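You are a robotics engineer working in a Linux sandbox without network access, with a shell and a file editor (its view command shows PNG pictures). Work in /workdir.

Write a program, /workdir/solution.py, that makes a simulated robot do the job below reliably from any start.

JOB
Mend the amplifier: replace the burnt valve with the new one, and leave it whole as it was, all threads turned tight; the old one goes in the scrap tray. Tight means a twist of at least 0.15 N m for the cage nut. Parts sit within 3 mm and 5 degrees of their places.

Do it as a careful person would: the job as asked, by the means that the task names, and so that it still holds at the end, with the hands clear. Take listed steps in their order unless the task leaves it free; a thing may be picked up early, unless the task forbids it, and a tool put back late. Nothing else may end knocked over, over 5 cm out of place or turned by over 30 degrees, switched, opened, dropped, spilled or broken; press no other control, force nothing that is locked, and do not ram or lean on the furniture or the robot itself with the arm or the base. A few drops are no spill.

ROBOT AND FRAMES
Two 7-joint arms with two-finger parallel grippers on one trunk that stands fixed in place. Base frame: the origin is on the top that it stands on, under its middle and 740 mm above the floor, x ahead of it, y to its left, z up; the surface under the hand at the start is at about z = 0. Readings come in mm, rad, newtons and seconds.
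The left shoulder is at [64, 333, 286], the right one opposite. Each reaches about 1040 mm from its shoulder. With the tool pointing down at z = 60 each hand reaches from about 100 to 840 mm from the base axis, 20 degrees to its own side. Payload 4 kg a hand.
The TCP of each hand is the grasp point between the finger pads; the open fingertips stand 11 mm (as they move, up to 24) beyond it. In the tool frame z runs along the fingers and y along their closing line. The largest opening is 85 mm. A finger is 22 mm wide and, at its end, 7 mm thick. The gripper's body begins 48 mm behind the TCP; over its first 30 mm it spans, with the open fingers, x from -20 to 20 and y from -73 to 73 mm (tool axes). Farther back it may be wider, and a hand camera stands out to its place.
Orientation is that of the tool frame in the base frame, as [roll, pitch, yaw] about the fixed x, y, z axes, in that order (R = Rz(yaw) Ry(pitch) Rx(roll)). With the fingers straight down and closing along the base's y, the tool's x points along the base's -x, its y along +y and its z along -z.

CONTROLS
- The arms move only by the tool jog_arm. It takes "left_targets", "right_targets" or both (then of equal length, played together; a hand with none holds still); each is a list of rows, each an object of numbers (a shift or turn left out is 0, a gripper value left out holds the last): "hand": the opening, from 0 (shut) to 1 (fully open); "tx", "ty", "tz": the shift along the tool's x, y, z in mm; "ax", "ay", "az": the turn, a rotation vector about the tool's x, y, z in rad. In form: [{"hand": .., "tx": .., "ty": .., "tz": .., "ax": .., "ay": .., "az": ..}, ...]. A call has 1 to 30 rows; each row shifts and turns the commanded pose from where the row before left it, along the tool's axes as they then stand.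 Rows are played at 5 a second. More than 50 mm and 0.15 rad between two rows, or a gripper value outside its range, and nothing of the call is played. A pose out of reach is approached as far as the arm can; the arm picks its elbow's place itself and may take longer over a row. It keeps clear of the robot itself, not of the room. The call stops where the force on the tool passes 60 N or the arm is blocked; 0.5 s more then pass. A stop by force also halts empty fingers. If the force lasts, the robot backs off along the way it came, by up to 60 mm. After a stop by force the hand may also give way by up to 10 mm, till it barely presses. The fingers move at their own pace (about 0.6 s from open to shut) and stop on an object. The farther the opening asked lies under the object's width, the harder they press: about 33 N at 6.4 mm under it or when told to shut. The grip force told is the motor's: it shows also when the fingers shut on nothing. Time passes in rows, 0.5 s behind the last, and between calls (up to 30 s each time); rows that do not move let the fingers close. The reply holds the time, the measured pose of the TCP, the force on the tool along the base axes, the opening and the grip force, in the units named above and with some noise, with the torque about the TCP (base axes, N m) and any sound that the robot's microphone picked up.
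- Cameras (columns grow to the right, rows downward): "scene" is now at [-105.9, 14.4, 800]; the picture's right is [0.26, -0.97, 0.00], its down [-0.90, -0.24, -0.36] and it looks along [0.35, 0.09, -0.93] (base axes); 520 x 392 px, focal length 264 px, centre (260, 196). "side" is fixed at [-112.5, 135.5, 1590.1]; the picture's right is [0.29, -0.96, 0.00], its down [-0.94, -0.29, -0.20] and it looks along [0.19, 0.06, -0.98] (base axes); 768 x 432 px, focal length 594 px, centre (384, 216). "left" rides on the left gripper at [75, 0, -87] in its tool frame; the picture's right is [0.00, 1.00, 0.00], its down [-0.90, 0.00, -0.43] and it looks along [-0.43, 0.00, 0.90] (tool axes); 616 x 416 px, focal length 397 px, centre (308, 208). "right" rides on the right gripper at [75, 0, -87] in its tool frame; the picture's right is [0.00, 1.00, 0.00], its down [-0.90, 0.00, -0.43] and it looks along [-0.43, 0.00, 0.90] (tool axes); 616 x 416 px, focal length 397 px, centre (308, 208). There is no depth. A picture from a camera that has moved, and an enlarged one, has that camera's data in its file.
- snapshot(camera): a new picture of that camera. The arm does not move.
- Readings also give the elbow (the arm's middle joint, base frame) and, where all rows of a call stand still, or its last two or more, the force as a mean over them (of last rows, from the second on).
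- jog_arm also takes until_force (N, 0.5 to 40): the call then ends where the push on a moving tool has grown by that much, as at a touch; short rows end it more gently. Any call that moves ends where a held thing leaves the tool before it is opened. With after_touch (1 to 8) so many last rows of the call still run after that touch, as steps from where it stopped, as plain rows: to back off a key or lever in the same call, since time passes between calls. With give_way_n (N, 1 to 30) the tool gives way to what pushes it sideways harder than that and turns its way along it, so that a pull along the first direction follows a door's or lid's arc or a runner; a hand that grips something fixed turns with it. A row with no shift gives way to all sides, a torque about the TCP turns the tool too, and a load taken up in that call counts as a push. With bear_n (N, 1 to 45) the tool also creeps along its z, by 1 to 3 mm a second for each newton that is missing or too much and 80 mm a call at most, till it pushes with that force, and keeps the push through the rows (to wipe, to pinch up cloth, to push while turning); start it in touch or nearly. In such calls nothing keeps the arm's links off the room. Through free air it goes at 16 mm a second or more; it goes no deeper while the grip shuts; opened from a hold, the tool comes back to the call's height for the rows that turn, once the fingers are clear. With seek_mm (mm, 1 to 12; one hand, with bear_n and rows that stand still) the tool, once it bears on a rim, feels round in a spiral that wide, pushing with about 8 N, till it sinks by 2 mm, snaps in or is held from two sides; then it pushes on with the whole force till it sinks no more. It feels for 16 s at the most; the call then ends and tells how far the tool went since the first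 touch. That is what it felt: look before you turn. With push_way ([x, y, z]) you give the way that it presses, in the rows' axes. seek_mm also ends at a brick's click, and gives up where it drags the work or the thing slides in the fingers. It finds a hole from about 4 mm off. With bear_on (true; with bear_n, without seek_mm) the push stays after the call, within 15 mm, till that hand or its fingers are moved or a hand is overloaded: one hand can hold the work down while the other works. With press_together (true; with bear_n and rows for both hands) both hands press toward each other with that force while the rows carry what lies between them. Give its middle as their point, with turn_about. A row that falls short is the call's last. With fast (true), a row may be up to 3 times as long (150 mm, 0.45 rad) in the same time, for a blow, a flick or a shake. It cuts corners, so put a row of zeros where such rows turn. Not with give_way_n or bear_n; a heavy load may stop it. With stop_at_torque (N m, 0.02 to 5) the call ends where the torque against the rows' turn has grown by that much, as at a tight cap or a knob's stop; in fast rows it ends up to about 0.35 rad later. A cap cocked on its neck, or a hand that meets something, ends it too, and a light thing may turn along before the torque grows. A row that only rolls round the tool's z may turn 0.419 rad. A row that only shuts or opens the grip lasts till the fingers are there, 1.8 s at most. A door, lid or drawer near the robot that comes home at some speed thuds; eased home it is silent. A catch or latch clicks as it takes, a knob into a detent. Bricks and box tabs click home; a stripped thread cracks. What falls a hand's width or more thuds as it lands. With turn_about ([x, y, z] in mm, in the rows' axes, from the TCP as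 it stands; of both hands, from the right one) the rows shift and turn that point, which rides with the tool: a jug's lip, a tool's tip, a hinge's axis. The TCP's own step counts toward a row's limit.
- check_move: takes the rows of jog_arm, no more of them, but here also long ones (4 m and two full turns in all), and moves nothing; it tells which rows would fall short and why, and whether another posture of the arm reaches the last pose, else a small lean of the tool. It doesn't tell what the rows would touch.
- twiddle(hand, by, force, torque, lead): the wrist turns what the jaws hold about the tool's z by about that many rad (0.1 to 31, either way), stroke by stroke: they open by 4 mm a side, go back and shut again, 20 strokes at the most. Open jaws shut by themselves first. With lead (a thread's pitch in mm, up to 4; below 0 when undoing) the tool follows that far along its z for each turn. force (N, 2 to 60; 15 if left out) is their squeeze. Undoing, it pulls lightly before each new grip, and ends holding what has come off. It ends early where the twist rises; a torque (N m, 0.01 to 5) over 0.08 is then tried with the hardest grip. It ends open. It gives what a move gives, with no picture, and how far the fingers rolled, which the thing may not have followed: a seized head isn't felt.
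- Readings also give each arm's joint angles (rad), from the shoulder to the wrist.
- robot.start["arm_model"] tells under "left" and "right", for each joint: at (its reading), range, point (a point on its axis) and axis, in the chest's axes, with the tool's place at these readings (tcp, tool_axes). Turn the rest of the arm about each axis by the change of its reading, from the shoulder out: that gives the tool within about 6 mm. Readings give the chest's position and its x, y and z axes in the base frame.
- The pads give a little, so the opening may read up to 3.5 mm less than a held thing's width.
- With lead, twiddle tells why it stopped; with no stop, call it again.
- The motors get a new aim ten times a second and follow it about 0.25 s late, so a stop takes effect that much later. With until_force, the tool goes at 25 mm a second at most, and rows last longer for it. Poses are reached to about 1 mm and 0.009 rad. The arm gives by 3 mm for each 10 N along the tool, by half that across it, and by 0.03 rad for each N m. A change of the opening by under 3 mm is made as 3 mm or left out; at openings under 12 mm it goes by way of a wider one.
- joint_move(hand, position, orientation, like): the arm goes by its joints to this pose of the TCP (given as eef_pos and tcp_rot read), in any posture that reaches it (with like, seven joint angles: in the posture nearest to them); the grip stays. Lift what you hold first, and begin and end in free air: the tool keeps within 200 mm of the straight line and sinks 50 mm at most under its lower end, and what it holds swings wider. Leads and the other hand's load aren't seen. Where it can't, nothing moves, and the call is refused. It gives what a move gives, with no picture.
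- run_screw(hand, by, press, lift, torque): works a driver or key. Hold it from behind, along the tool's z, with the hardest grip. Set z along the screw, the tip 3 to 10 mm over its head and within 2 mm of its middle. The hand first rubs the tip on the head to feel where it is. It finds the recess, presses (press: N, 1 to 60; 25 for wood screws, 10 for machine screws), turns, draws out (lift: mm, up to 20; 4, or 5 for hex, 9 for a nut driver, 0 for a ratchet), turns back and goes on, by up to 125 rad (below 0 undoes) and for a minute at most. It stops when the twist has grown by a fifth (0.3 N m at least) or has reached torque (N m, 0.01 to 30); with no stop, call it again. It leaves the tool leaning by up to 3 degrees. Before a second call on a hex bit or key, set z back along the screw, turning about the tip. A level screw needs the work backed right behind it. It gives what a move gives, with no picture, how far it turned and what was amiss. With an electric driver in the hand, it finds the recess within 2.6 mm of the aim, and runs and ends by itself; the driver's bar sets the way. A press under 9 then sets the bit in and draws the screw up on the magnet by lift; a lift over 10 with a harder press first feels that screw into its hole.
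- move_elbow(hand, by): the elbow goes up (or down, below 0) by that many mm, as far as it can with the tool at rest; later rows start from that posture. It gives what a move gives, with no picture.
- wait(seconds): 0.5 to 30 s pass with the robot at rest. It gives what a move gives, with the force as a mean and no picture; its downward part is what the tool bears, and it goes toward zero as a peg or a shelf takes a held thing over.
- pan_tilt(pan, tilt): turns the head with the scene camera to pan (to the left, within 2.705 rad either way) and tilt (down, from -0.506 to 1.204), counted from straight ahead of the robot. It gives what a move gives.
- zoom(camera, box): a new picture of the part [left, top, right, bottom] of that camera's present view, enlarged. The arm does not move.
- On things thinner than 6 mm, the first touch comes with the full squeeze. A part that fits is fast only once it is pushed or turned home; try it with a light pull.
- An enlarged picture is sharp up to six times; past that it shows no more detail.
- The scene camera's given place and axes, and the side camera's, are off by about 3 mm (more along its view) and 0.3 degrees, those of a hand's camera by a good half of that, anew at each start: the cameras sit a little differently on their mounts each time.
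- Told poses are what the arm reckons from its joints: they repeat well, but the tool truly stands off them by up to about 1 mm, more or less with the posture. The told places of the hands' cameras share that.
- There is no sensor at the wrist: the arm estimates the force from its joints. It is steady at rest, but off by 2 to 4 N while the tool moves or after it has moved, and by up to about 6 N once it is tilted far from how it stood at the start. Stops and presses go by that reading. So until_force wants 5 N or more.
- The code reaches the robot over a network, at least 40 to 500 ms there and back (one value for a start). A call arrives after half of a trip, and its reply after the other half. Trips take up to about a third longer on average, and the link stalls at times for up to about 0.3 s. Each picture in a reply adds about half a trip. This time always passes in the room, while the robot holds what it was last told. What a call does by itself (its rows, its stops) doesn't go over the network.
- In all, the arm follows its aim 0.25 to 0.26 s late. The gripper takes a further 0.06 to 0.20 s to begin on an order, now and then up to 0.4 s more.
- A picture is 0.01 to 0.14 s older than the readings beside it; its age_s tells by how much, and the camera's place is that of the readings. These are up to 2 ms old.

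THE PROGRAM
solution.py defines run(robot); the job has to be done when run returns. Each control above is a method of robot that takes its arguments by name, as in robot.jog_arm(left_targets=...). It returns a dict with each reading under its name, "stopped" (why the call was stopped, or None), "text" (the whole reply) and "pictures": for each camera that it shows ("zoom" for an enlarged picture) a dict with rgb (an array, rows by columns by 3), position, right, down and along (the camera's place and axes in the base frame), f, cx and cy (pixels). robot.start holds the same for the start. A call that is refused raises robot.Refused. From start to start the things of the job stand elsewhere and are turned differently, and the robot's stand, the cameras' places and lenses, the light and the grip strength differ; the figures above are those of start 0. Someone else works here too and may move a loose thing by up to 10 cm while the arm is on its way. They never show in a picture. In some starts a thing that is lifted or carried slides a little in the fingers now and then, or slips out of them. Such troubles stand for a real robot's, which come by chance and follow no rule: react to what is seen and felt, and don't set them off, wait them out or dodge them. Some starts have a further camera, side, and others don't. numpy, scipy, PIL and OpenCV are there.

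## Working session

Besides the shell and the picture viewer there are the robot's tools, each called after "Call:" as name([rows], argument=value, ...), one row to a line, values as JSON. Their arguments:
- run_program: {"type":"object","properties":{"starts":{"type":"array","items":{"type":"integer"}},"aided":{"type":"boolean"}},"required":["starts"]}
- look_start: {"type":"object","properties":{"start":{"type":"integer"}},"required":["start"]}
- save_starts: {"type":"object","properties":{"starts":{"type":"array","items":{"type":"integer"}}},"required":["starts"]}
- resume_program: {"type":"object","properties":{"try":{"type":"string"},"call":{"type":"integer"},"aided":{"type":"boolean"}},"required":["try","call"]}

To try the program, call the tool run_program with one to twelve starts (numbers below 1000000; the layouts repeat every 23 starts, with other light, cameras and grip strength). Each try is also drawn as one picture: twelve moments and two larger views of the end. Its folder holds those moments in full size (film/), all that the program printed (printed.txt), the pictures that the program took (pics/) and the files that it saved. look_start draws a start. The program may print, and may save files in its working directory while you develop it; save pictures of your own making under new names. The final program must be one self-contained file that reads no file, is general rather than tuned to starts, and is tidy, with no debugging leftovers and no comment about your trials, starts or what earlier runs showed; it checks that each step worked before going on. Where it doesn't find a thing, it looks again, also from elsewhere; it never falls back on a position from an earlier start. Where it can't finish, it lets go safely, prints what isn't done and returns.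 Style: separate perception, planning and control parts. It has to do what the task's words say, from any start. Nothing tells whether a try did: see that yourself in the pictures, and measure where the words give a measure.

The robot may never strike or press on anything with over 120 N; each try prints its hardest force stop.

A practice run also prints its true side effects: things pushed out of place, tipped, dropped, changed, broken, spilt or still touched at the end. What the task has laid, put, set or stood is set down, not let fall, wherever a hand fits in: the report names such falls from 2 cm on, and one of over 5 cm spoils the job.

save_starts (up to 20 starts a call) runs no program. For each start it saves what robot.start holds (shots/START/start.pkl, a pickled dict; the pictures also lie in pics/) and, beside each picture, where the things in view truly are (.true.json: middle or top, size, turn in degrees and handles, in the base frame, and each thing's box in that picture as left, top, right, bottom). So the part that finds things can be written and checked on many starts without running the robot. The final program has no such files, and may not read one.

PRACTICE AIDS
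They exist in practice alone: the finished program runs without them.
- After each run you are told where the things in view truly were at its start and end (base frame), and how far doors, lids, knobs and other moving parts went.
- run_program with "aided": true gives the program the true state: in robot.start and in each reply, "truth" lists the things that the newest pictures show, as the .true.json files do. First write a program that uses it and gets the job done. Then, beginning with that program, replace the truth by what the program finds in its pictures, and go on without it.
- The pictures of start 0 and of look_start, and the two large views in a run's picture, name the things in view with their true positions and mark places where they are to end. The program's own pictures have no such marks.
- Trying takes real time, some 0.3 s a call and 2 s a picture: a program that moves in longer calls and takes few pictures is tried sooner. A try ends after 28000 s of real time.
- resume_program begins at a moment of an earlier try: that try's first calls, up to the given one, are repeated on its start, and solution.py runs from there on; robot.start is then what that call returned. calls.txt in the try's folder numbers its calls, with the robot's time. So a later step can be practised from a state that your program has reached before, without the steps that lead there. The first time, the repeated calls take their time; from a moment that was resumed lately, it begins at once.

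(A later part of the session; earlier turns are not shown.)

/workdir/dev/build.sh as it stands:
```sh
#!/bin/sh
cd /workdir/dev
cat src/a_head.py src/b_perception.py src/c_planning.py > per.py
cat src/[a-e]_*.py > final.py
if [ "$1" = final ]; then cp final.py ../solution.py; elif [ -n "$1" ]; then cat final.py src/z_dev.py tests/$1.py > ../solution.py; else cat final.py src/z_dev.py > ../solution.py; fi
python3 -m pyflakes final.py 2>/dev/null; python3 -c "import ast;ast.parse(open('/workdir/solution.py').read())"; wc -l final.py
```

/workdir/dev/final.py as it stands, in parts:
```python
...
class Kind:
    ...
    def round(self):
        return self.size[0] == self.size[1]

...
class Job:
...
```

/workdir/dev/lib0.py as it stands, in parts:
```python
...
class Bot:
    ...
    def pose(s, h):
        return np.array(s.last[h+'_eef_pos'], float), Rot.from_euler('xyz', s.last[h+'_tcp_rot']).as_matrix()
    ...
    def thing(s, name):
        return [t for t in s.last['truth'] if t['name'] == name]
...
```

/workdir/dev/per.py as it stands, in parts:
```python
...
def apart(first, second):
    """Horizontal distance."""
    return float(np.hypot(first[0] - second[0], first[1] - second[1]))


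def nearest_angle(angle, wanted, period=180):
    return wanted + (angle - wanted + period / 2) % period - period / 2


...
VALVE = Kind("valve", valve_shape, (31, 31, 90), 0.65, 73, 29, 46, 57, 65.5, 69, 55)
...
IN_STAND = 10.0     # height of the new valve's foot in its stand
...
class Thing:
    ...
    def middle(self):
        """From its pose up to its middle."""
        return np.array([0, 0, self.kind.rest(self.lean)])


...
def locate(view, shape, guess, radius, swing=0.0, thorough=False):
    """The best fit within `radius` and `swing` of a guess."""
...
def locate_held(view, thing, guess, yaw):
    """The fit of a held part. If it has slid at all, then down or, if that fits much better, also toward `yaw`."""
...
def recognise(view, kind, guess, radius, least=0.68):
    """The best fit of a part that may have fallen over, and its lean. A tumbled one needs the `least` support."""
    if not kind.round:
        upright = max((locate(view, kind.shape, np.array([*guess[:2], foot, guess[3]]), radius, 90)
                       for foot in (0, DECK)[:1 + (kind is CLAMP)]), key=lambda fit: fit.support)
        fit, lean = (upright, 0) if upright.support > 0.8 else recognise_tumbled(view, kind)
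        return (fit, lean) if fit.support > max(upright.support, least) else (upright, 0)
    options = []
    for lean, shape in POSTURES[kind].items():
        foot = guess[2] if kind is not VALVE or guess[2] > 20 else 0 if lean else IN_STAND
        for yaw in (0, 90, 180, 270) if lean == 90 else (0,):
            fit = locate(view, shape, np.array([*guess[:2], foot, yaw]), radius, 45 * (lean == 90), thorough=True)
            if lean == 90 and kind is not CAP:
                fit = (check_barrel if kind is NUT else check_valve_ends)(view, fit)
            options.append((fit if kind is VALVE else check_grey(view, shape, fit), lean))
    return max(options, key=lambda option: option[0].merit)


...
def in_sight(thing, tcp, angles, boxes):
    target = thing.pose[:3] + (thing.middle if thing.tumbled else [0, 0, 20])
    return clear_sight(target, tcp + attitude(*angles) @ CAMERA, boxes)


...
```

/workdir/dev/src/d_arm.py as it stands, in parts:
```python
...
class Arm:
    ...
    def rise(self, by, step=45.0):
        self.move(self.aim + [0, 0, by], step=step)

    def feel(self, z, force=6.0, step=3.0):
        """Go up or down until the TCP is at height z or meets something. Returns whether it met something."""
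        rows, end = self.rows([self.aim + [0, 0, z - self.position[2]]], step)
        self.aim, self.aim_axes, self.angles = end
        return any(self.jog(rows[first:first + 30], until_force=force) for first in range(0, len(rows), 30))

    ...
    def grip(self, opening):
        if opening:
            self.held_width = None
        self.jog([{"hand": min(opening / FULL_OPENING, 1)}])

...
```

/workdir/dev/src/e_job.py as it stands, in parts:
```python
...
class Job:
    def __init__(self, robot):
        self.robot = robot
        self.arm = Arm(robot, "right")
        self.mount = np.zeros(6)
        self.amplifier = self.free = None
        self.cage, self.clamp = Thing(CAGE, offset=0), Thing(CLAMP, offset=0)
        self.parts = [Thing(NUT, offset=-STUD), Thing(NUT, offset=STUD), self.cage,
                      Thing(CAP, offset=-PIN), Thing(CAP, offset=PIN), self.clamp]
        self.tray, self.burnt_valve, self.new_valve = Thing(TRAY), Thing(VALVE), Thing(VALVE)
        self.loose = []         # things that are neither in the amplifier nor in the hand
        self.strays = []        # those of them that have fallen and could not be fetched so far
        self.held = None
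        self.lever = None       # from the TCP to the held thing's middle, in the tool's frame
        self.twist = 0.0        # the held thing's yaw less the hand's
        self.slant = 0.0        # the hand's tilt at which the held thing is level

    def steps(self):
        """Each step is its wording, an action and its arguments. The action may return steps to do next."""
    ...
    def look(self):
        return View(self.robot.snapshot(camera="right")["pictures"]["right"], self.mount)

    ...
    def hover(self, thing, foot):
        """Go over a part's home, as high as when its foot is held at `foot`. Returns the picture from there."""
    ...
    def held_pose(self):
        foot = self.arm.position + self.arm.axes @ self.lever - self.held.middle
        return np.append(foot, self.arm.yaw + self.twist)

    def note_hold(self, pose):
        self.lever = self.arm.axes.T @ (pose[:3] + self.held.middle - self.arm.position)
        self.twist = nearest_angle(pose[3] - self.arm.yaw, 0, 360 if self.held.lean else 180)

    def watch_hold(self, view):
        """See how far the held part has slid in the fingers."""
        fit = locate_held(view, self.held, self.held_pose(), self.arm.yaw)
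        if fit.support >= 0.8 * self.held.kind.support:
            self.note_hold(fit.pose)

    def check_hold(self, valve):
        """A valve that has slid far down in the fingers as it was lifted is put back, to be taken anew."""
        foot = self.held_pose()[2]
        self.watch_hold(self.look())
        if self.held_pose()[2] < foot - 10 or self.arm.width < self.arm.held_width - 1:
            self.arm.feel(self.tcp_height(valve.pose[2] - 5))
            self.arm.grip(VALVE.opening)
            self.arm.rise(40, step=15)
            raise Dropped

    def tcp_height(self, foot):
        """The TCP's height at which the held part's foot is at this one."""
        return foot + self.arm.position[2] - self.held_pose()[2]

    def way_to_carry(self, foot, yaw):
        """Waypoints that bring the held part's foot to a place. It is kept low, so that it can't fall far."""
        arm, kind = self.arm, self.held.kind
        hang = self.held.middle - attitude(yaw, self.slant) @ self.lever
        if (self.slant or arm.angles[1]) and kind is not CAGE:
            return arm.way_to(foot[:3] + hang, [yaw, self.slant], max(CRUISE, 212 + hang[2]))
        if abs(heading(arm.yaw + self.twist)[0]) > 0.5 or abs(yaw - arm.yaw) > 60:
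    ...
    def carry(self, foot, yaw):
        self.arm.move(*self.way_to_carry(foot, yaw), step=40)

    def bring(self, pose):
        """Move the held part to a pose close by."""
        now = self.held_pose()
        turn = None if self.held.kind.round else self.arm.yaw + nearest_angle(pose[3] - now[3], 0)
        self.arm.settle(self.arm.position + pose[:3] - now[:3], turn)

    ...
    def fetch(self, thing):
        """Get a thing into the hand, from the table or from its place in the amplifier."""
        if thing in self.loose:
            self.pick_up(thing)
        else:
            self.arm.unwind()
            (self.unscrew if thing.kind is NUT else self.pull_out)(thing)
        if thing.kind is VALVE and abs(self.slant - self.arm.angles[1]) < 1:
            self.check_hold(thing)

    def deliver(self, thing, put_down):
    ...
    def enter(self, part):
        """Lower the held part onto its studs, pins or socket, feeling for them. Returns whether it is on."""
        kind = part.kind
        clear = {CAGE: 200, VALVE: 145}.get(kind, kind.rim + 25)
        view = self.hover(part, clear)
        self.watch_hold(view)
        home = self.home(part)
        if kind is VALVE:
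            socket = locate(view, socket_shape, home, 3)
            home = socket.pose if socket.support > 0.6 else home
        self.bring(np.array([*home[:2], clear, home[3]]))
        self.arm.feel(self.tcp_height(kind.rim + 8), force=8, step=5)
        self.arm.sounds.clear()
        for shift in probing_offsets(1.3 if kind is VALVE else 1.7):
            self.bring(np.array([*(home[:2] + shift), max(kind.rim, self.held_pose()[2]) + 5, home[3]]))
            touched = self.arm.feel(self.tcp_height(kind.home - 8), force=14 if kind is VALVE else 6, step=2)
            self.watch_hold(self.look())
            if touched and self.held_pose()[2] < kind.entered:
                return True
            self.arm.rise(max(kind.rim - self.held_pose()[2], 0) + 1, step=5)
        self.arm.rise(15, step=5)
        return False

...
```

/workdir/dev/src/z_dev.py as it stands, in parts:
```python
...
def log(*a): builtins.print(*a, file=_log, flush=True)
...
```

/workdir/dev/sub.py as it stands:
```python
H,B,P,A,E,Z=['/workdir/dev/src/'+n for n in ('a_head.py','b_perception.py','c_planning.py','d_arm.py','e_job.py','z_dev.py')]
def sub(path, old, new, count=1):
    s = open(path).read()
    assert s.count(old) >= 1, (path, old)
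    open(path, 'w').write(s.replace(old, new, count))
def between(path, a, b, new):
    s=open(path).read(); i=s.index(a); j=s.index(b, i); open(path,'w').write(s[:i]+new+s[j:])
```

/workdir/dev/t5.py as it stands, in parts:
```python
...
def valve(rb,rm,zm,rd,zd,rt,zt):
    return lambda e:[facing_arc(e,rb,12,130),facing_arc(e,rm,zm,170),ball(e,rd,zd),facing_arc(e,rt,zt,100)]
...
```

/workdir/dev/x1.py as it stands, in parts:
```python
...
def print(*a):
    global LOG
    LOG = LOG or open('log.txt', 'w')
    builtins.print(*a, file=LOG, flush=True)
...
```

```bash
cd /workdir/dev; cp -r src old/src_070; python3 - <<'EOF'
from sub import *
sub(P, """    target = thing.pose[:3] + (thing.middle if thing.tumbled else [0, 0, 20])
""", """    target = thing.pose[:3] + [0, 0, max(thing.middle[2], 20)]
""")
sub(B, """        foot = guess[2] if kind is not VALVE or guess[2] > 20 else 0 if lean else IN_STAND
""", """        foot = guess[2]
        if kind is VALVE and foot < (20 if lean else 30):
            foot = 0 if lean else IN_STAND
""")
between(E, "    def watch_hold(self, view):", "    def tcp_height(", '''    def watch_hold(self, view):
        """See how far the held part has slid in the fingers. Returns whether it was made out."""
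        kind = self.held.kind
        fit = locate_held(view, self.held, self.held_pose(), self.arm.yaw)
        seen = fit.support >= kind.support * (1.0 if kind is VALVE else 0.8)
        if seen:
            self.note_hold(fit.pose)
        return seen

    def check_hold(self, valve, view):
        """A valve that has slid far down in the fingers is put back where it stood, to be taken anew."""
        foot, seen = self.held_pose()[2], self.watch_hold(view)
        slid = self.held_pose()[2] < foot - 10 or self.arm.width < self.arm.held_width - 0.6
        if not slid and (seen or valve is self.burnt_valve or self.regrasps >= 2):
            return
        self.regrasps += 1
        if apart(self.held_pose(), valve.pose) > 10:
            self.lever[2] += 0 if seen else 30
            self.carry(valve.pose[:3] + [0, 0, 30], nearest_angle(valve.pose[3] - self.twist, 90))
            self.bring(valve.pose + [0, 0, 25, 0])
        self.arm.feel(self.tcp_height(valve.pose[2] - 5) - 30 * (not seen))
        self.arm.grip(VALVE.opening)
        self.arm.rise(40, step=15)
        raise Dropped

''')
sub(E, "            self.check_hold(thing)\n", "            self.check_hold(thing, self.look())\n")
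sub(E, """        view = self.hover(part, clear)
        self.watch_hold(view)
        home = self.home(part)
        if kind is VALVE:
            socket = locate(view, socket_shape, home, 3)
""", """        view = self.hover(part, clear)
        if kind is VALVE and abs(part.pose[2] - IN_STAND) < 1:
            self.check_hold(part, view)
        else:
            self.watch_hold(view)
        home = self.home(part)
        if kind is VALVE:
            socket = locate(view, socket_shape, home, 3)
""")
sub(E, """        self.slant = 0.0        # the hand's tilt at which the held thing is level
""", """        self.slant = 0.0        # the hand's tilt at which the held thing is level
        self.regrasps = 0       # how often a valve has been put back for a better grip
""")
EOF
cat tests/r237.py | head -40; cat tests/cagedrop.py | head -30; grep -n "take_hold\|CALL put_in\|CALL scrap" ../runs/070_start2/log.txt | head -30 | cut -c1-120
```

```text
import base64, zlib
_st = {k: np.array(v) for k, v in json.loads(zlib.decompress(base64.b64decode("eJztnctuFUcUAH/lymtzNe+e4VcsFpZiVoFEYBZRlH/PXCtIhoyNH+PbdbprUyUZ56bn9JlKAoj8ffHpj2+fby/eH67a45C6NA9dsyzLlFI/XB7eNcc0zu0wdc2qdui6/vLQHttuGdOwdO3SNalv776vaZqubcchpTQtzTClqZv/+4F2/a65b/t+mrpumObvX2/aOQ3dNHQpzePYzfOHy8PF9ac/707Tz8dp7uexaU9nWcb1NGk4Tmnsl65b5q5L43J5WD/m8jDPx2bsh3Zp1+9eH2A4fc7HLzc3pw+6+nj9+9eby8Njuv3yTZ6ZT7iWs4kwj+xzIjysPM8irYF8tIuE89ZMc5h5SoTHk2dcoweLSDihvHdThvB8MyI8kDw3bSGa/sthrikRnkuem+YQyrwhjLMLdT+93J8mEUdEBYPmNuixJZcWEkdEuOKFMt6JZQzaSBwRzYpUnLgnlzFoJXFEVCtUciKeWUaimQQRUaqIzYl4ZhmJdhJERKliNQdxaF+ZCmgpQUS877Fqgzi0r0wFtJQgIt73WLVBHNpXpgJaShAR73vE2gQ+uoxBQwki4n2PWJuIZ5Yvvd88p7CU2V7F8/8do4h2U0Yz7Lv2toe1noA3MP8JgIp3jb45sS5q1/uqNKSIVDwyd8RREIp314T9jkjEur3+KqsrKuKmVIZCxTlpbUSs2X4XW1FTEbejcqeKf8J6iFivfa/57lurqCriShQkWvwT1kPEeu136fd/PHBZEdNVUQO75xIRXoe4RCzXmwldWMB8FEzcPSO8MXGJWK4aMguYhoog7vIRehWXiOUqr7SAZ1dhxd1IQrLiErFc0WMLeFJVlrjvOqFacYlYrjfTm/cW8IyqSOFfdkK94hKxY/vrTYILeC5VsqK84IRwRSdi4XbUzsUFPFHBctJvETL+CSVi7fbQbr0FPEuJcuiv3syNgZ1reoRUlUTE/r1KO/QW8BQlygvYv7Owk+/+mPUQsZEv0wuTCzh5iXJpi0hsMBXzzwLENJ+pBwP8vMtRWTojEVdYswhLEGkVfhXcH8YKOG9RIqxpXCKuUPGWGTGOh/XE5KpS9zMuERep4JuNGMp9WdxKNzE6EZeqAm05YEDWtuYFjEvE1apwu25rixRhtcom4ppVzIW3s9FF2KIaiLhsFXntrWwgERamNiIuXiF2AbxNBtbtCknE9SvELnB3yrxWvE5xiVgFhdgF6n6Z1mrXJy4Ra6EQuwDdMrvKWxvUYZhE7IeqbzntarjFKOARAo1LFfsiMbaw9rKyb6ekp4w5OeXSvXwZ66sr4SI4hSBMIO70VNHL9fqVrCivhNHHKANhOiXM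USEWJOti1hBYwrDDd4EwskJGWZcIC5KTZRY2/1zLjAJhcqXMshIRFsTAVnediGEVMl3EaFSklbGvpd4jYlhlDRkxGhVpZexrmTeHGFwpA0cMRUVcHfta5GUhxlfK2BFDURFXx7wWeD2IURYye8RoVNwFqrit+QdjE7IPq5Ah1izCuhjWum4CMe54V4EYjQq4ORVGNf8oSPQuaDNRcTenppzmn0EE1n0PiFSoeItTdkjzP3VMVnoliFqoQBtTdETzP258PnPMsa8DkQsVZ2HOzfPkM/9zlsJKxouohULsApFvlc38TyZjEpELhdgFIncvZv5HkpGJqIVC7AKROwQz/0PIUohohULsApGvyWX+08uyiEiFQuwCkc+rZf7zynKJCIVC7AKRT2xl/oPK0onoRM0iLAGXvypl/hPKmohIRpUi3D6XD3Yy/9FkfUQUo0oRbp/L/2cy/5mk3GLRWTCEeWkIZUQWmAFTmIv+R7OUCBrB89P8SQki5ecKK4nC3YMZQSlxRPxaSib9egLnmbtplBJHRKOUqZSSTUAZ1E8ylVLiCCiD+kmmUkoQAU1Q27KVUoIIaILalq2UEkRAE9S2bKWUIAKaoLZlK6UEEdAEtS1bKSWIgCaobdlKKUEENEFty1ZKCSKgCWpbtlJKEAFNUNvyD4yUkkNAEtS2TKWUHAKSoLZlKqXkEJAEtS1TKSWHgCSobZlKKTkEJEFt614qCZsiZc0EFEFty1JKiSGgCGpbllJKDAFFUNuylFJiCCiC2pallBJDQBHUtiyllBgCiqC25W8TkpJDQBLUtkyllBwCkqC25R8qJCWIgCaobdlKKUEENEFty1ZKCSKgCWpbtlJKEAFNUNuylVKCCGiC2patlBJBQA3UozKWUiIIqIF6VMZSSgQBNVCPylhKiSCgBupRGUspQQQ0QW3LVkoJJaAP6rsspZRhCChGlTKTUgYjoBt1yUpKGZKAelQiIyllSALqUYmMpJSBCWhI6bKRUgYmoCGly0ZKGZiAhpQuGyllYAIaUrpspJSBCWhI6bKRUgYmoCGly0ZKGZiAhpQuGylleAJKUqz833hLGZ2AkBQrCylldAJCUqwspJRxCUhI6fJnIqUMSUA9KtGDkbSV8snvJOF8P5zS1ChaSpVSSjFlv5VSKqbst1JKxZT9VkqpmLLfSikVU/ZbKaViyn4rpVRM2W+llIop+62UUjFlv5VSKqbst1JKxZT9VkqpmLLfSikVU/ZbKaViyn4rpVRM2W+llIop+62UUjFlv5VSKqbst1JKxZT9VkqpmLLfSikVU/ZbKaVi6sMa8IvbL9d/Xbw/XPXDsW3bsZ+GNC99My2Xh3dtSscpDdMyLl3b9323fm05tss4tcM8Tmlqu3G4edes3ztPx2mYumFJaRrHpe1Pn/319vrzb6cP75ru2KeuWdIyD/MwtGn9pG6Yj/MyL800pqZvmun0teP6CX27fiW1Sz/O64ev35rGYz+dDrf+JUM7NenDP/8CnXdLBQ=="))).items()}
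def _prepare(s):
    s.arm.angles[0] = 90; s.arm.reset_aim()
    s.mount, s.amplifier, s.free, s.tray.pose = _st['mount'], _st['amp'], _st['free'], _st['tray']
    s.new_valve.pose = np.array([208, -220, 10, 0.])
    s.loose = [s.tray, Thing(STAND, _st['stand']), s.new_valve]
    for part in sorted(s.parts, key=lambda part: -part.kind.size[0]):
        part.pose = s.home(part); s.choose_spot(part)
    for nut in s.parts[:2]:
        nut.pose = nut.spot.copy(); s.loose.append(nut)
    s.cage.pose, s.cage.lean = np.array([465, -6, 0, 90.]), None; s.loose.append(s.cage)
def _steps(s): return [("state", lambda: _prepare(s)), ("cage off", s.take_off, s.cage), ("cage on", s.put_in, s.cage)]
Job.steps = _steps

# test: the cage is let go somewhere on its way between the amplifier and its parking place
def _let_fall(job, rng, outward):
    arm, cage = job.arm, job.cage
    home = job.home(cage)
    ends = [np.array([*home[:2], 200.]), cage.spot[:3] + [0, 0, 30]]
    first, last = ends if outward else ends[::-1]
    job.carry(first, 90)
    way = np.array([w[:3] for w in job.way_to_carry(last, 90)][:-1])
    share = rng.uniform(0.0, 0.85)
    k = int(round((share if outward else 1 - share) * (len(way) - 2)))
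    arm.move(*way[:k + 1], step=40)
    log('TEST drop at', job.held_pose(), 'outward', outward)
    arm.held_width = None
    arm.jog([{'hand': 0.35}] + arm.rows(list(way[k + 1:k + 3]), 40)[0]); arm.reset_aim()
    arm.call('wait', seconds=1.5)
    t = [(t['centre'], t['tilt']) for t in job.robot.pan_tilt(pan=0, tilt=1.2).get('truth', []) if t['name'] == 'valve cage' and 'centre' in t]
    print('drop', np.round(job.held_pose()[:3]), t, end=' ')
    job.note_drop(cage)
def _test(robot):
    job = Job(robot); rng = np.random.default_rng(int(abs(robot.start['right_eef_pos'][1]) * 10 + robot.start['pictures']['scene']['f'] * 100))
    job.prepare()
    try:
        for part in job.parts[:3]: job.take_off(part)
    except Unfinished as e:
        print('FAILED before the test', e); return
    for k in range(1, 5):
        try:
            try: job.pick_up(job.cage); _let_fall(job, rng, k % 2)
            except Dropped: job.note_drop(job.cage); print('own slip', end=' ')
58:CALL take_hold (<cage nut [175.4  66.9 176.   83.3] lean=0>, 23.80)
60:RET take_hold True held=[175.4  66.9 176.  -96.7] lever=[-0.   0.1 17.1]
80:CALL take_hold (<cage nut [175.4  66.9 176.2  83.3] lean=0>, 23.80)
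82:RET take_hold True held=[175.4  66.9 176.2 -96.7] lever=[ 0.  -0.1 18. ]
104:CALL take_hold (<cage nut [175.4  66.9 177.4  83.3] lean=0>, 23.80)
106:RET take_hold True held=[175.4  66.9 177.4 -96.7] lever=[ 0.   0.1 17.6]
134:CALL take_hold (<cage nut [175.4  66.9 179.8  83.3] lean=0>, 23.80)
136:RET take_hold True held=[175.4  66.9 179.8 -96.7] lever=[ 0.   0.  17.5]
146:CALL take_hold (<cage nut [175.4  66.9 182.7  83.3] lean=0>, 23.80)
148:RET take_hold True held=[175.4  66.9 182.7 263.3] lever=[ 0.2 -0.2 18. ]
177:CALL take_hold (<cage nut [197.9 257.6 176.   83.3] lean=0>, 23.80)
179:RET take_hold True held=[197.9 257.6 176.  -96.7] lever=[-0.2 -0.3 17.7]
205:CALL take_hold (<cage nut [197.9 257.6 183.1  83.3] lean=0>, 23.80)
207:RET take_hold True held=[197.9 257.6 183.1  83.3] lever=[ 0.1  0.2 17.2]
237:CALL take_hold (<cage [186.6 162.2  55.   83.3] lean=0>, 8.80)
239:RET take_hold True held=[186.6 162.2  55.   83.3] lever=[-0.7  0.3 10.6]
265:CALL take_hold (<clamp cap [179.1  98.7 146.   83.3] lean=0>, 16)
267:RET take_hold True held=[179.1  98.7 146.   83.3] lever=[ 0.2  0.3 17.8]
294:CALL take_hold (<clamp cap [194.2 225.8 146.   83.3] lean=0>, 16)
296:RET take_hold True held=[194.2 225.8 146.   83.3] lever=[ 0.4  0.4 18.5]
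327:CALL take_hold (<clamp [186.6 162.2 143.   83.3] lean=0>, 6.80)
329:RET take_hold True held=[186.6 162.2 143.   83.3] lever=[ 0.5 -0.  17. ]
347:CALL scrap_burnt_valve ()
358:CALL take_hold (<valve [183.3 134.4  57.   83.3] lean=0>, 29)
360:RET take_hold True held=[183.3 134.4  57.   83.3] lever=[ 0.   0.1 17.7]
394:CALL put_in (<valve [313.8 -65.5  10.   65.4] lean=0>)
414:CALL take_hold (<valve [313.9 -66.1  10.   65.4] lean=0>, 29)
416:RET take_hold True held=[313.9 -66.1  10.   65.4] lever=[-0.1  0.1 18.2]
```

```bash
cd /workdir/dev; python3 - <<'EOF'
from sub import *
sub(E, "self.arm.feel(self.tcp_height(valve.pose[2] - 5) - 30 * (not seen))", "self.arm.feel(valve.pose[2] + VALVE.grip - 5)")
EOF
cat > tests/high.py <<'EOF'


# test: a valve is gripped too high without the program knowing, which stands in for a long slide
_take, _check = Job.take_hold, Job.check_hold
_t = dict(done=set(), skip=False)
def _high_take(job, thing, width):
    rng = _t.setdefault('rng', np.random.default_rng(int(job.robot.start['pictures']['scene']['f'] * 100)))
    if thing.kind is not VALVE or id(thing) in _t['done']:
        return _take(job, thing, width)
    _t['done'].add(id(thing))
    ok = _take(job, thing, width)
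    if ok:
        by = rng.uniform(12, 29); width0 = job.arm.held_width
        job.arm.held_width = None
        job.arm.grip(46); job.arm.rise(by); job.arm.grip(0)
        job.arm.held_width = width0
        _t['skip'] = thing is job.new_valve and rng.random() < 0.6
        _t['fake'] = by
        log('TEST high', by, 'skip', _t['skip'], 'width', job.arm.width, width0); print('high', round(by), _t['skip'], job.arm.width, end='; ')
    return ok
def _skip_check(job, valve, view):
    if _t['skip']:
        _t['skip'] = False; return
    return _check(job, valve, view)
_under = Job.under_hand
def _blind_under(job, thing, radius):
    if job.held and _t.pop('fake', None):
        thing.pose = job.held_pose(); job.note_hold(thing.pose); thing.pose = thing.pose * [1, 1, 0, 1] + [0, 0, 10, 0]
        _t['lever'] = job.lever.copy(); return True
    _t.pop('fake', None)
    return _under(job, thing, radius)
_note = Job.note_hold
def _keep_note(job, pose):
    _note(job, pose)
    if 'lever' in _t: job.lever = _t.pop('lever')
Job.take_hold, Job.check_hold, Job.under_hand, Job.note_hold = _high_take, _skip_check, _blind_under, _keep_note
EOF
./build.sh high; awk 'length>120' final.py
```

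```text
1929 final.py
```

Call:
run_program(starts=[0,2,3,5,7,9,11,13,16,19,21,289], aided=true)

```text
start 0: the program ran to its end; ended at 1250 s after 522 calls; force stops 0; side effects: none; picture: runs/071_start0/film.png
truly, at the start (base frame, mm): amplifier chassis middle [186.0, 109.0, 94.0], turned -88.0 degrees; valve cage middle [143.0, 107.0, 128.0], turned -88.0 degrees; new valve middle [175.0, -76.0, 55.0], turned -180.0 degrees; cage nut middle [139.0, 203.0, 184.0], turned -88.0 degrees; cage nut middle [146.0, 11.0, 184.0], turned -88.0 degrees; scrap tray top [30.0, -151.0, 2.0], turned -95.0 degrees
truly, at the end (base frame, mm): amplifier chassis middle [186.0, 109.0, 94.0], turned -88.0 degrees; valve cage middle [142.0, 108.0, 127.0], turned -88.0 degrees; new valve middle [144.0, 79.0, 102.0], turned -162.0 degrees; cage nut middle [139.0, 203.0, 183.0], turned 99.0 degrees; cage nut middle [146.0, 11.0, 183.0], turned -3.0 degrees; burnt valve middle [20.0, -144.0, 19.0], turned -112.0 degrees; scrap tray top [29.0, -150.0, 2.0], turned -95.0 degrees; valve stand middle [174.0, -106.0, 11.0], turned -90.0 degrees; amplifier leaflet middle [426.0, 497.0, 133.0], turned -105.0 degrees; scrap tray middle [29.0, -150.0, 18.0], turned -95.0 degrees
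high 17 False 29.2; high 15 False 28.8; The amplifier is mended.

start 2: the program ran to its end; ended at 1039 s after 499 calls; force stops 0; side effects: none; picture: runs/071_start2/film.png
truly, at the start (base frame, mm): amplifier chassis middle [229.0, 157.0, 94.0], turned -97.0 degrees; valve cage middle [186.0, 162.0, 128.0], turned -97.0 degrees; new valve middle [313.0, -66.0, 55.0], turned 156.0 degrees; cage nut middle [197.0, 257.0, 184.0], turned -97.0 degrees; cage nut middle [175.0, 67.0, 184.0], turned -97.0 degrees; scrap tray top [137.0, -133.0, 2.0], turned -67.0 degrees; valve stand middle [301.0, -93.0, 11.0], turned -114.0 degrees
truly, at the end (base frame, mm): amplifier chassis middle [229.0, 157.0, 94.0], turned -97.0 degrees; valve cage middle [187.0, 162.0, 128.0], turned -97.0 degrees; new valve middle [183.0, 134.0, 102.0], turned 149.0 degrees; cage nut middle [197.0, 257.0, 183.0], turned 69.0 degrees; cage nut middle [175.0, 67.0, 183.0], turned -4.0 degrees; burnt valve middle [120.0, -124.0, 19.0], turned -114.0 degrees; scrap tray top [137.0, -133.0, 2.0], turned -67.0 degrees; valve stand middle [301.0, -93.0, 11.0], turned -114.0 degrees; scrap tray middle [137.0, -133.0, 18.0], turned -67.0 degrees; amplifier leaflet middle [490.0, 528.0, 133.0], turned -91.0 degrees
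high 24 False 29.2; high 25 True 28.4; The amplifier is mended.

start 3: the program ran to its end; ended at 1234 s after 515 calls; force stops 0; side effects: none; picture: runs/071_start3/film.png
truly, at the start (base frame, mm): amplifier chassis middle [219.0, 158.0, 94.0], turned -91.0 degrees; valve cage middle [176.0, 158.0, 128.0], turned -91.0 degrees; good valve middle [176.0, 186.0, 102.0], turned -91.0 degrees; new valve middle [317.0, -95.0, 55.0], turned -150.0 degrees; cage nut middle [177.0, 254.0, 184.0], turned -91.0 degrees; cage nut middle [174.0, 62.0, 184.0], turned -91.0 degrees; burnt valve middle [175.0, 130.0, 102.0], turned -91.0 degrees; scrap tray top [154.0, -98.0, 2.0], turned -108.0 degrees
truly, at the end (base frame, mm): amplifier chassis middle [219.0, 158.0, 94.0], turned -91.0 degrees; valve cage middle [176.0, 158.0, 127.0], turned -91.0 degrees; good valve middle [176.0, 186.0, 102.0], turned -91.0 degrees; new valve middle [175.0, 130.0, 103.0], turned -152.0 degrees; cage nut middle [177.0, 254.0, 183.0], turned 75.0 degrees; cage nut middle [174.0, 62.0, 183.0], turned -1.0 degrees; burnt valve middle [150.0, -92.0, 19.0], turned -123.0 degrees; scrap tray top [154.0, -98.0, 2.0], turned -108.0 degrees; valve stand middle [332.0, -121.0, 11.0], turned -60.0 degrees; scrap tray middle [154.0, -98.0, 18.0], turned -108.0 degrees
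high 17 False 29.0; high 14 True 28.3; The amplifier is mended.

start 5: the program ran to its end; ended at 1092 s after 506 calls; force stops 0; side effects: none; picture: runs/071_start5/film.png
truly, at the start (base frame, mm): amplifier chassis middle [249.0, 149.0, 94.0], turned -102.0 degrees; valve cage middle [207.0, 158.0, 128.0], turned -102.0 degrees; new valve middle [260.0, -56.0, 55.0], turned -159.0 degrees; cage nut middle [227.0, 252.0, 184.0], turned -102.0 degrees; cage nut middle [187.0, 64.0, 184.0], turned -102.0 degrees; scrap tray top [72.0, -178.0, 2.0], turned -101.0 degrees; valve stand middle [270.0, -84.0, 11.0], turned -69.0 degrees; amplifier leaflet middle [500.0, 464.0, 133.0], turned -91.0 degrees
truly, at the end (base frame, mm): amplifier chassis middle [249.0, 149.0, 94.0], turned -102.0 degrees; valve cage middle [207.0, 160.0, 128.0], turned -102.0 degrees; new valve middle [201.0, 131.0, 103.0], turned -167.0 degrees; cage nut middle [227.0, 252.0, 184.0], turned 30.0 degrees; cage nut middle [187.0, 64.0, 183.0], turned -43.0 degrees; burnt valve middle [65.0, -178.0, 19.0], turned -109.0 degrees; scrap tray top [69.0, -177.0, 2.0], turned -101.0 degrees; valve stand middle [271.0, -84.0, 11.0], turned -69.0 degrees; scrap tray middle [69.0, -177.0, 18.0], turned -101.0 degrees
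high 22 False 29.3; high 26 False 27.3; The amplifier is mended.

start 7: the program ran to its end; ended at 1307 s after 499 calls; force stops 0; side effects: none; picture: runs/071_start7/film.png
truly, at the start (base frame, mm): amplifier chassis middle [181.0, 73.0, 94.0], turned -92.0 degrees; valve cage middle [138.0, 75.0, 128.0], turned -92.0 degrees; good valve middle [139.0, 103.0, 102.0], turned -92.0 degrees; new valve middle [208.0, -220.0, 55.0], turned 165.0 degrees; cage nut middle [141.0, 171.0, 184.0], turned -92.0 degrees; cage nut middle [135.0, -21.0, 184.0], turned -92.0 degrees; burnt valve middle [137.0, 47.0, 102.0], turned -92.0 degrees; scrap tray top [30.0, -180.0, 2.0], turned -93.0 degrees; amplifier leaflet middle [414.0, 362.0, 133.0], turned -93.0 degrees
truly, at the end (base frame, mm): amplifier chassis middle [181.0, 73.0, 94.0], turned -92.0 degrees; valve cage middle [138.0, 76.0, 128.0], turned -92.0 degrees; good valve middle [139.0, 103.0, 102.0], turned -92.0 degrees; new valve middle [137.0, 47.0, 102.0], turned 129.0 degrees; cage nut middle [141.0, 171.0, 183.0], turned 97.0 degrees; cage nut middle [135.0, -21.0, 183.0], turned 1.0 degrees; burnt valve middle [2.0, -177.0, 28.0], turned -133.0 degrees; scrap tray top [22.0, -175.0, 2.0], turned -92.0 degrees; valve stand middle [200.0, -249.0, 11.0], turned -105.0 degrees; scrap tray middle [22.0, -175.0, 18.0], turned -92.0 degrees; amplifier leaflet middle [414.0, 362.0, 133.0], turned -93.0 degrees
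high 25 False 29.2; high 13 False 29.2; The amplifier is mended.

start 9: the program ran to its end; ended at 1049 s after 507 calls; force stops 0; side effects: none; picture: runs/071_start9/film.png
truly, at the start (base frame, mm): amplifier chassis middle [200.0, 134.0, 94.0], turned -91.0 degrees; valve cage middle [157.0, 135.0, 128.0], turned -91.0 degrees; new valve middle [338.0, -61.0, 55.0], turned 180.0 degrees; cage nut middle [159.0, 231.0, 184.0], turned -91.0 degrees; cage nut middle [155.0, 39.0, 184.0], turned -91.0 degrees; scrap tray top [53.0, -153.0, 2.0], turned -82.0 degrees; valve stand middle [338.0, -91.0, 11.0], turned -90.0 degrees
truly, at the end (base frame, mm): amplifier chassis middle [200.0, 134.0, 94.0], turned -91.0 degrees; valve cage middle [158.0, 136.0, 127.0], turned -91.0 degrees; new valve middle [157.0, 107.0, 102.0], turned 179.0 degrees; cage nut middle [159.0, 231.0, 183.0], turned 71.0 degrees; cage nut middle [155.0, 39.0, 183.0], turned -3.0 degrees; burnt valve middle [44.0, -146.0, 19.0], turned -114.0 degrees; scrap tray top [52.0, -153.0, 2.0], turned -82.0 degrees; valve stand middle [338.0, -91.0, 11.0], turned -90.0 degrees; scrap tray middle [52.0, -153.0, 18.0], turned -82.0 degrees; amplifier leaflet middle [444.0, 459.0, 133.0], turned -81.0 degrees
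high 22 False 29.1; high 13 False 30.1; The amplifier is mended.

start 11: the program ran to its end; ended at 1053 s after 529 calls; force stops 0; side effects: none; picture: runs/071_start11/film.png
truly, at the start (base frame, mm): amplifier chassis middle [189.0, 136.0, 94.0], turned -92.0 degrees; valve cage middle [146.0, 138.0, 128.0], turned -92.0 degrees; new valve middle [266.0, -85.0, 55.0], turned 161.0 degrees; cage nut middle [149.0, 234.0, 184.0], turned -92.0 degrees; cage nut middle [143.0, 42.0, 184.0], turned -92.0 degrees; scrap tray top [66.0, -156.0, 2.0], turned -108.0 degrees; valve stand middle [256.0, -113.0, 11.0], turned -109.0 degrees
truly, at the end (base frame, mm): amplifier chassis middle [189.0, 136.0, 94.0], turned -92.0 degrees; valve clamp middle [147.0, 138.0, 154.0], turned -92.0 degrees; valve cage middle [352.0, 13.0, 47.0], turned -97.0 degrees; good valve middle [147.0, 166.0, 102.0], turned -92.0 degrees; new valve middle [145.0, 110.0, 102.0], turned 152.0 degrees; clamp cap middle [148.0, 202.0, 155.0], turned -98.0 degrees; cage nut middle [366.0, -199.0, 8.0], turned 91.0 degrees; cage nut middle [469.0, -244.0, 8.0], turned 19.0 degrees; burnt valve middle [64.0, -155.0, 19.0], turned -114.0 degrees; scrap tray top [66.0, -156.0, 2.0], turned -108.0 degrees; valve stand middle [256.0, -113.0, 11.0], turned -109.0 degrees; amplifier leaflet middle [408.0, 533.0, 133.0], turned -76.0 degrees; scrap tray middle [66.0, -156.0, 18.0], turned -108.0 degrees
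high 12 False 29.2; high 20 False 29.2; Stopped: the cage could not be picked up. Not done: put back a cage; put back a cage nut; put back a cage nut.

start 13: the program ran to its end; ended at 1040 s after 525 calls; force stops 0; side effects: none; picture: runs/071_start13/film.png
truly, at the start (base frame, mm): amplifier chassis middle [210.0, 88.0, 94.0], turned -94.0 degrees; valve cage middle [168.0, 91.0, 128.0], turned -94.0 degrees; new valve middle [212.0, -121.0, 55.0], turned -150.0 degrees; cage nut middle [174.0, 187.0, 184.0], turned -94.0 degrees; cage nut middle [161.0, -5.0, 184.0], turned -94.0 degrees; scrap tray top [57.0, -162.0, 2.0], turned -75.0 degrees; valve stand middle [227.0, -147.0, 11.0], turned -60.0 degrees
truly, at the end (base frame, mm): amplifier chassis middle [210.0, 88.0, 94.0], turned -94.0 degrees; valve cage middle [167.0, 91.0, 128.0], turned -93.0 degrees; new valve middle [166.0, 63.0, 102.0], turned -155.0 degrees; cage nut middle [174.0, 187.0, 184.0], turned 73.0 degrees; cage nut middle [161.0, -5.0, 183.0], turned -1.0 degrees; burnt valve middle [38.0, -148.0, 19.0], turned -116.0 degrees; scrap tray top [57.0, -162.0, 2.0], turned -75.0 degrees; valve stand middle [227.0, -147.0, 11.0], turned -60.0 degrees; scrap tray middle [57.0, -162.0, 18.0], turned -75.0 degrees
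high 23 False 29.2; high 21 False 27.9; The amplifier is mended.

start 16: the program ran to its end; ended at 1363 s after 593 calls; force stops 0; side effects: none; picture: runs/071_start16/film.png
truly, at the start (base frame, mm): amplifier chassis middle [170.0, 85.0, 94.0], turned -83.0 degrees; valve cage middle [127.0, 79.0, 128.0], turned -83.0 degrees; new valve middle [337.0, -5.0, 55.0], turned 169.0 degrees; cage nut middle [115.0, 175.0, 184.0], turned -83.0 degrees; cage nut middle [140.0, -16.0, 184.0], turned -83.0 degrees; scrap tray top [39.0, -174.0, 2.0], turned -68.0 degrees; valve stand middle [331.0, -34.0, 11.0], turned -101.0 degrees; amplifier leaflet middle [401.0, 508.0, 133.0], turned -83.0 degrees
truly, at the end (base frame, mm): amplifier chassis middle [170.0, 85.0, 94.0], turned -83.0 degrees; valve cage middle [127.0, 80.0, 128.0], turned -83.0 degrees; new valve middle [131.0, 52.0, 102.0], turned -168.0 degrees; cage nut middle [115.0, 175.0, 183.0], turned 86.0 degrees; cage nut middle [140.0, -16.0, 183.0], turned 12.0 degrees; burnt valve middle [41.0, -170.0, 19.0], turned -114.0 degrees; scrap tray top [39.0, -174.0, 2.0], turned -68.0 degrees; valve stand middle [331.0, -35.0, 11.0], turned -101.0 degrees; amplifier leaflet middle [401.0, 508.0, 133.0], turned -83.0 degrees; scrap tray middle [39.0, -174.0, 18.0], turned -68.0 degrees
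high 28 False 28.1; high 14 True 29.7; The amplifier is mended.

start 19: the program ran to its end; ended at 1090 s after 495 calls; force stops 0; side effects: none; picture: runs/071_start19/film.png
truly, at the start (base frame, mm): amplifier chassis middle [202.0, 85.0, 94.0], turned -114.0 degrees; valve cage middle [162.0, 102.0, 128.0], turned -114.0 degrees; new valve middle [246.0, -141.0, 55.0], turned 164.0 degrees; cage nut middle [201.0, 190.0, 184.0], turned -114.0 degrees; cage nut middle [124.0, 14.0, 184.0], turned -114.0 degrees; scrap tray top [31.0, -180.0, 2.0], turned -84.0 degrees; valve stand middle [238.0, -170.0, 11.0], turned -106.0 degrees
truly, at the end (base frame, mm): amplifier chassis middle [202.0, 85.0, 94.0], turned -114.0 degrees; valve cage middle [163.0, 102.0, 127.0], turned -114.0 degrees; new valve middle [151.0, 76.0, 102.0], turned 141.0 degrees; cage nut middle [201.0, 190.0, 183.0], turned 13.0 degrees; cage nut middle [124.0, 14.0, 183.0], turned -55.0 degrees; burnt valve middle [26.0, -178.0, 19.0], turned -105.0 degrees; scrap tray top [31.0, -180.0, 2.0], turned -84.0 degrees; valve stand middle [238.0, -170.0, 11.0], turned -106.0 degrees; amplifier leaflet middle [458.0, 508.0, 133.0], turned -99.0 degrees; scrap tray middle [31.0, -180.0, 18.0], turned -84.0 degrees
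high 16 False 29.1; high 25 False 29.1; The amplifier is mended.

start 21: the program ran to its end; ended at 1186 s after 532 calls; force stops 0; side effects: none; picture: runs/071_start21/film.png
truly, at the start (base frame, mm): amplifier chassis middle [192.0, 120.0, 94.0], turned -73.0 degrees; valve cage middle [151.0, 107.0, 128.0], turned -73.0 degrees; new valve middle [179.0, -135.0, 55.0], turned -170.0 degrees; cage nut middle [123.0, 198.0, 184.0], turned -73.0 degrees; cage nut middle [180.0, 15.0, 184.0], turned -73.0 degrees; scrap tray top [61.0, -152.0, 2.0], turned -91.0 degrees; valve stand middle [184.0, -165.0, 11.0], turned -80.0 degrees
truly, at the end (base frame, mm): amplifier chassis middle [192.0, 120.0, 94.0], turned -73.0 degrees; valve cage middle [151.0, 107.0, 127.0], turned -73.0 degrees; new valve middle [160.0, 80.0, 102.0], turned -151.0 degrees; cage nut middle [123.0, 198.0, 183.0], turned 95.0 degrees; cage nut middle [180.0, 15.0, 183.0], turned 13.0 degrees; burnt valve middle [56.0, -154.0, 19.0], turned -56.0 degrees; scrap tray top [61.0, -152.0, 2.0], turned -91.0 degrees; valve stand middle [185.0, -165.0, 11.0], turned -80.0 degrees; scrap tray middle [61.0, -152.0, 18.0], turned -91.0 degrees; amplifier leaflet middle [452.0, 480.0, 133.0], turned -94.0 degrees
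high 27 False 28.3; high 16 True 29.1; The amplifier is mended.

start 289: the program ran to its end; ended at 1281 s after 556 calls; force stops 0; side effects: none; picture: runs/071_start289/film.png
truly, at the start (base frame, mm): amplifier chassis middle [210.0, 88.0, 94.0], turned -94.0 degrees; valve cage middle [168.0, 91.0, 128.0], turned -94.0 degrees; new valve middle [212.0, -121.0, 55.0], turned -150.0 degrees; cage nut middle [174.0, 187.0, 184.0], turned -94.0 degrees; cage nut middle [161.0, -5.0, 184.0], turned -94.0 degrees; scrap tray top [57.0, -162.0, 2.0], turned -75.0 degrees; valve stand middle [227.0, -147.0, 11.0], turned -60.0 degrees
truly, at the end (base frame, mm): amplifier chassis middle [210.0, 88.0, 94.0], turned -94.0 degrees; valve cage middle [167.0, 91.0, 128.0], turned -94.0 degrees; new valve middle [166.0, 63.0, 102.0], turned -156.0 degrees; cage nut middle [174.0, 187.0, 184.0], turned 73.0 degrees; cage nut middle [161.0, -5.0, 183.0], turned 0.0 degrees; burnt valve middle [48.0, -133.0, 19.0], turned -115.0 degrees; scrap tray top [56.0, -162.0, 2.0], turned -75.0 degrees; valve stand middle [227.0, -147.0, 11.0], turned -60.0 degrees; scrap tray middle [56.0, -162.0, 18.0], turned -75.0 degrees
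high 24 False 29.2; high 15 True 27.9; The amplifier is mended.
```

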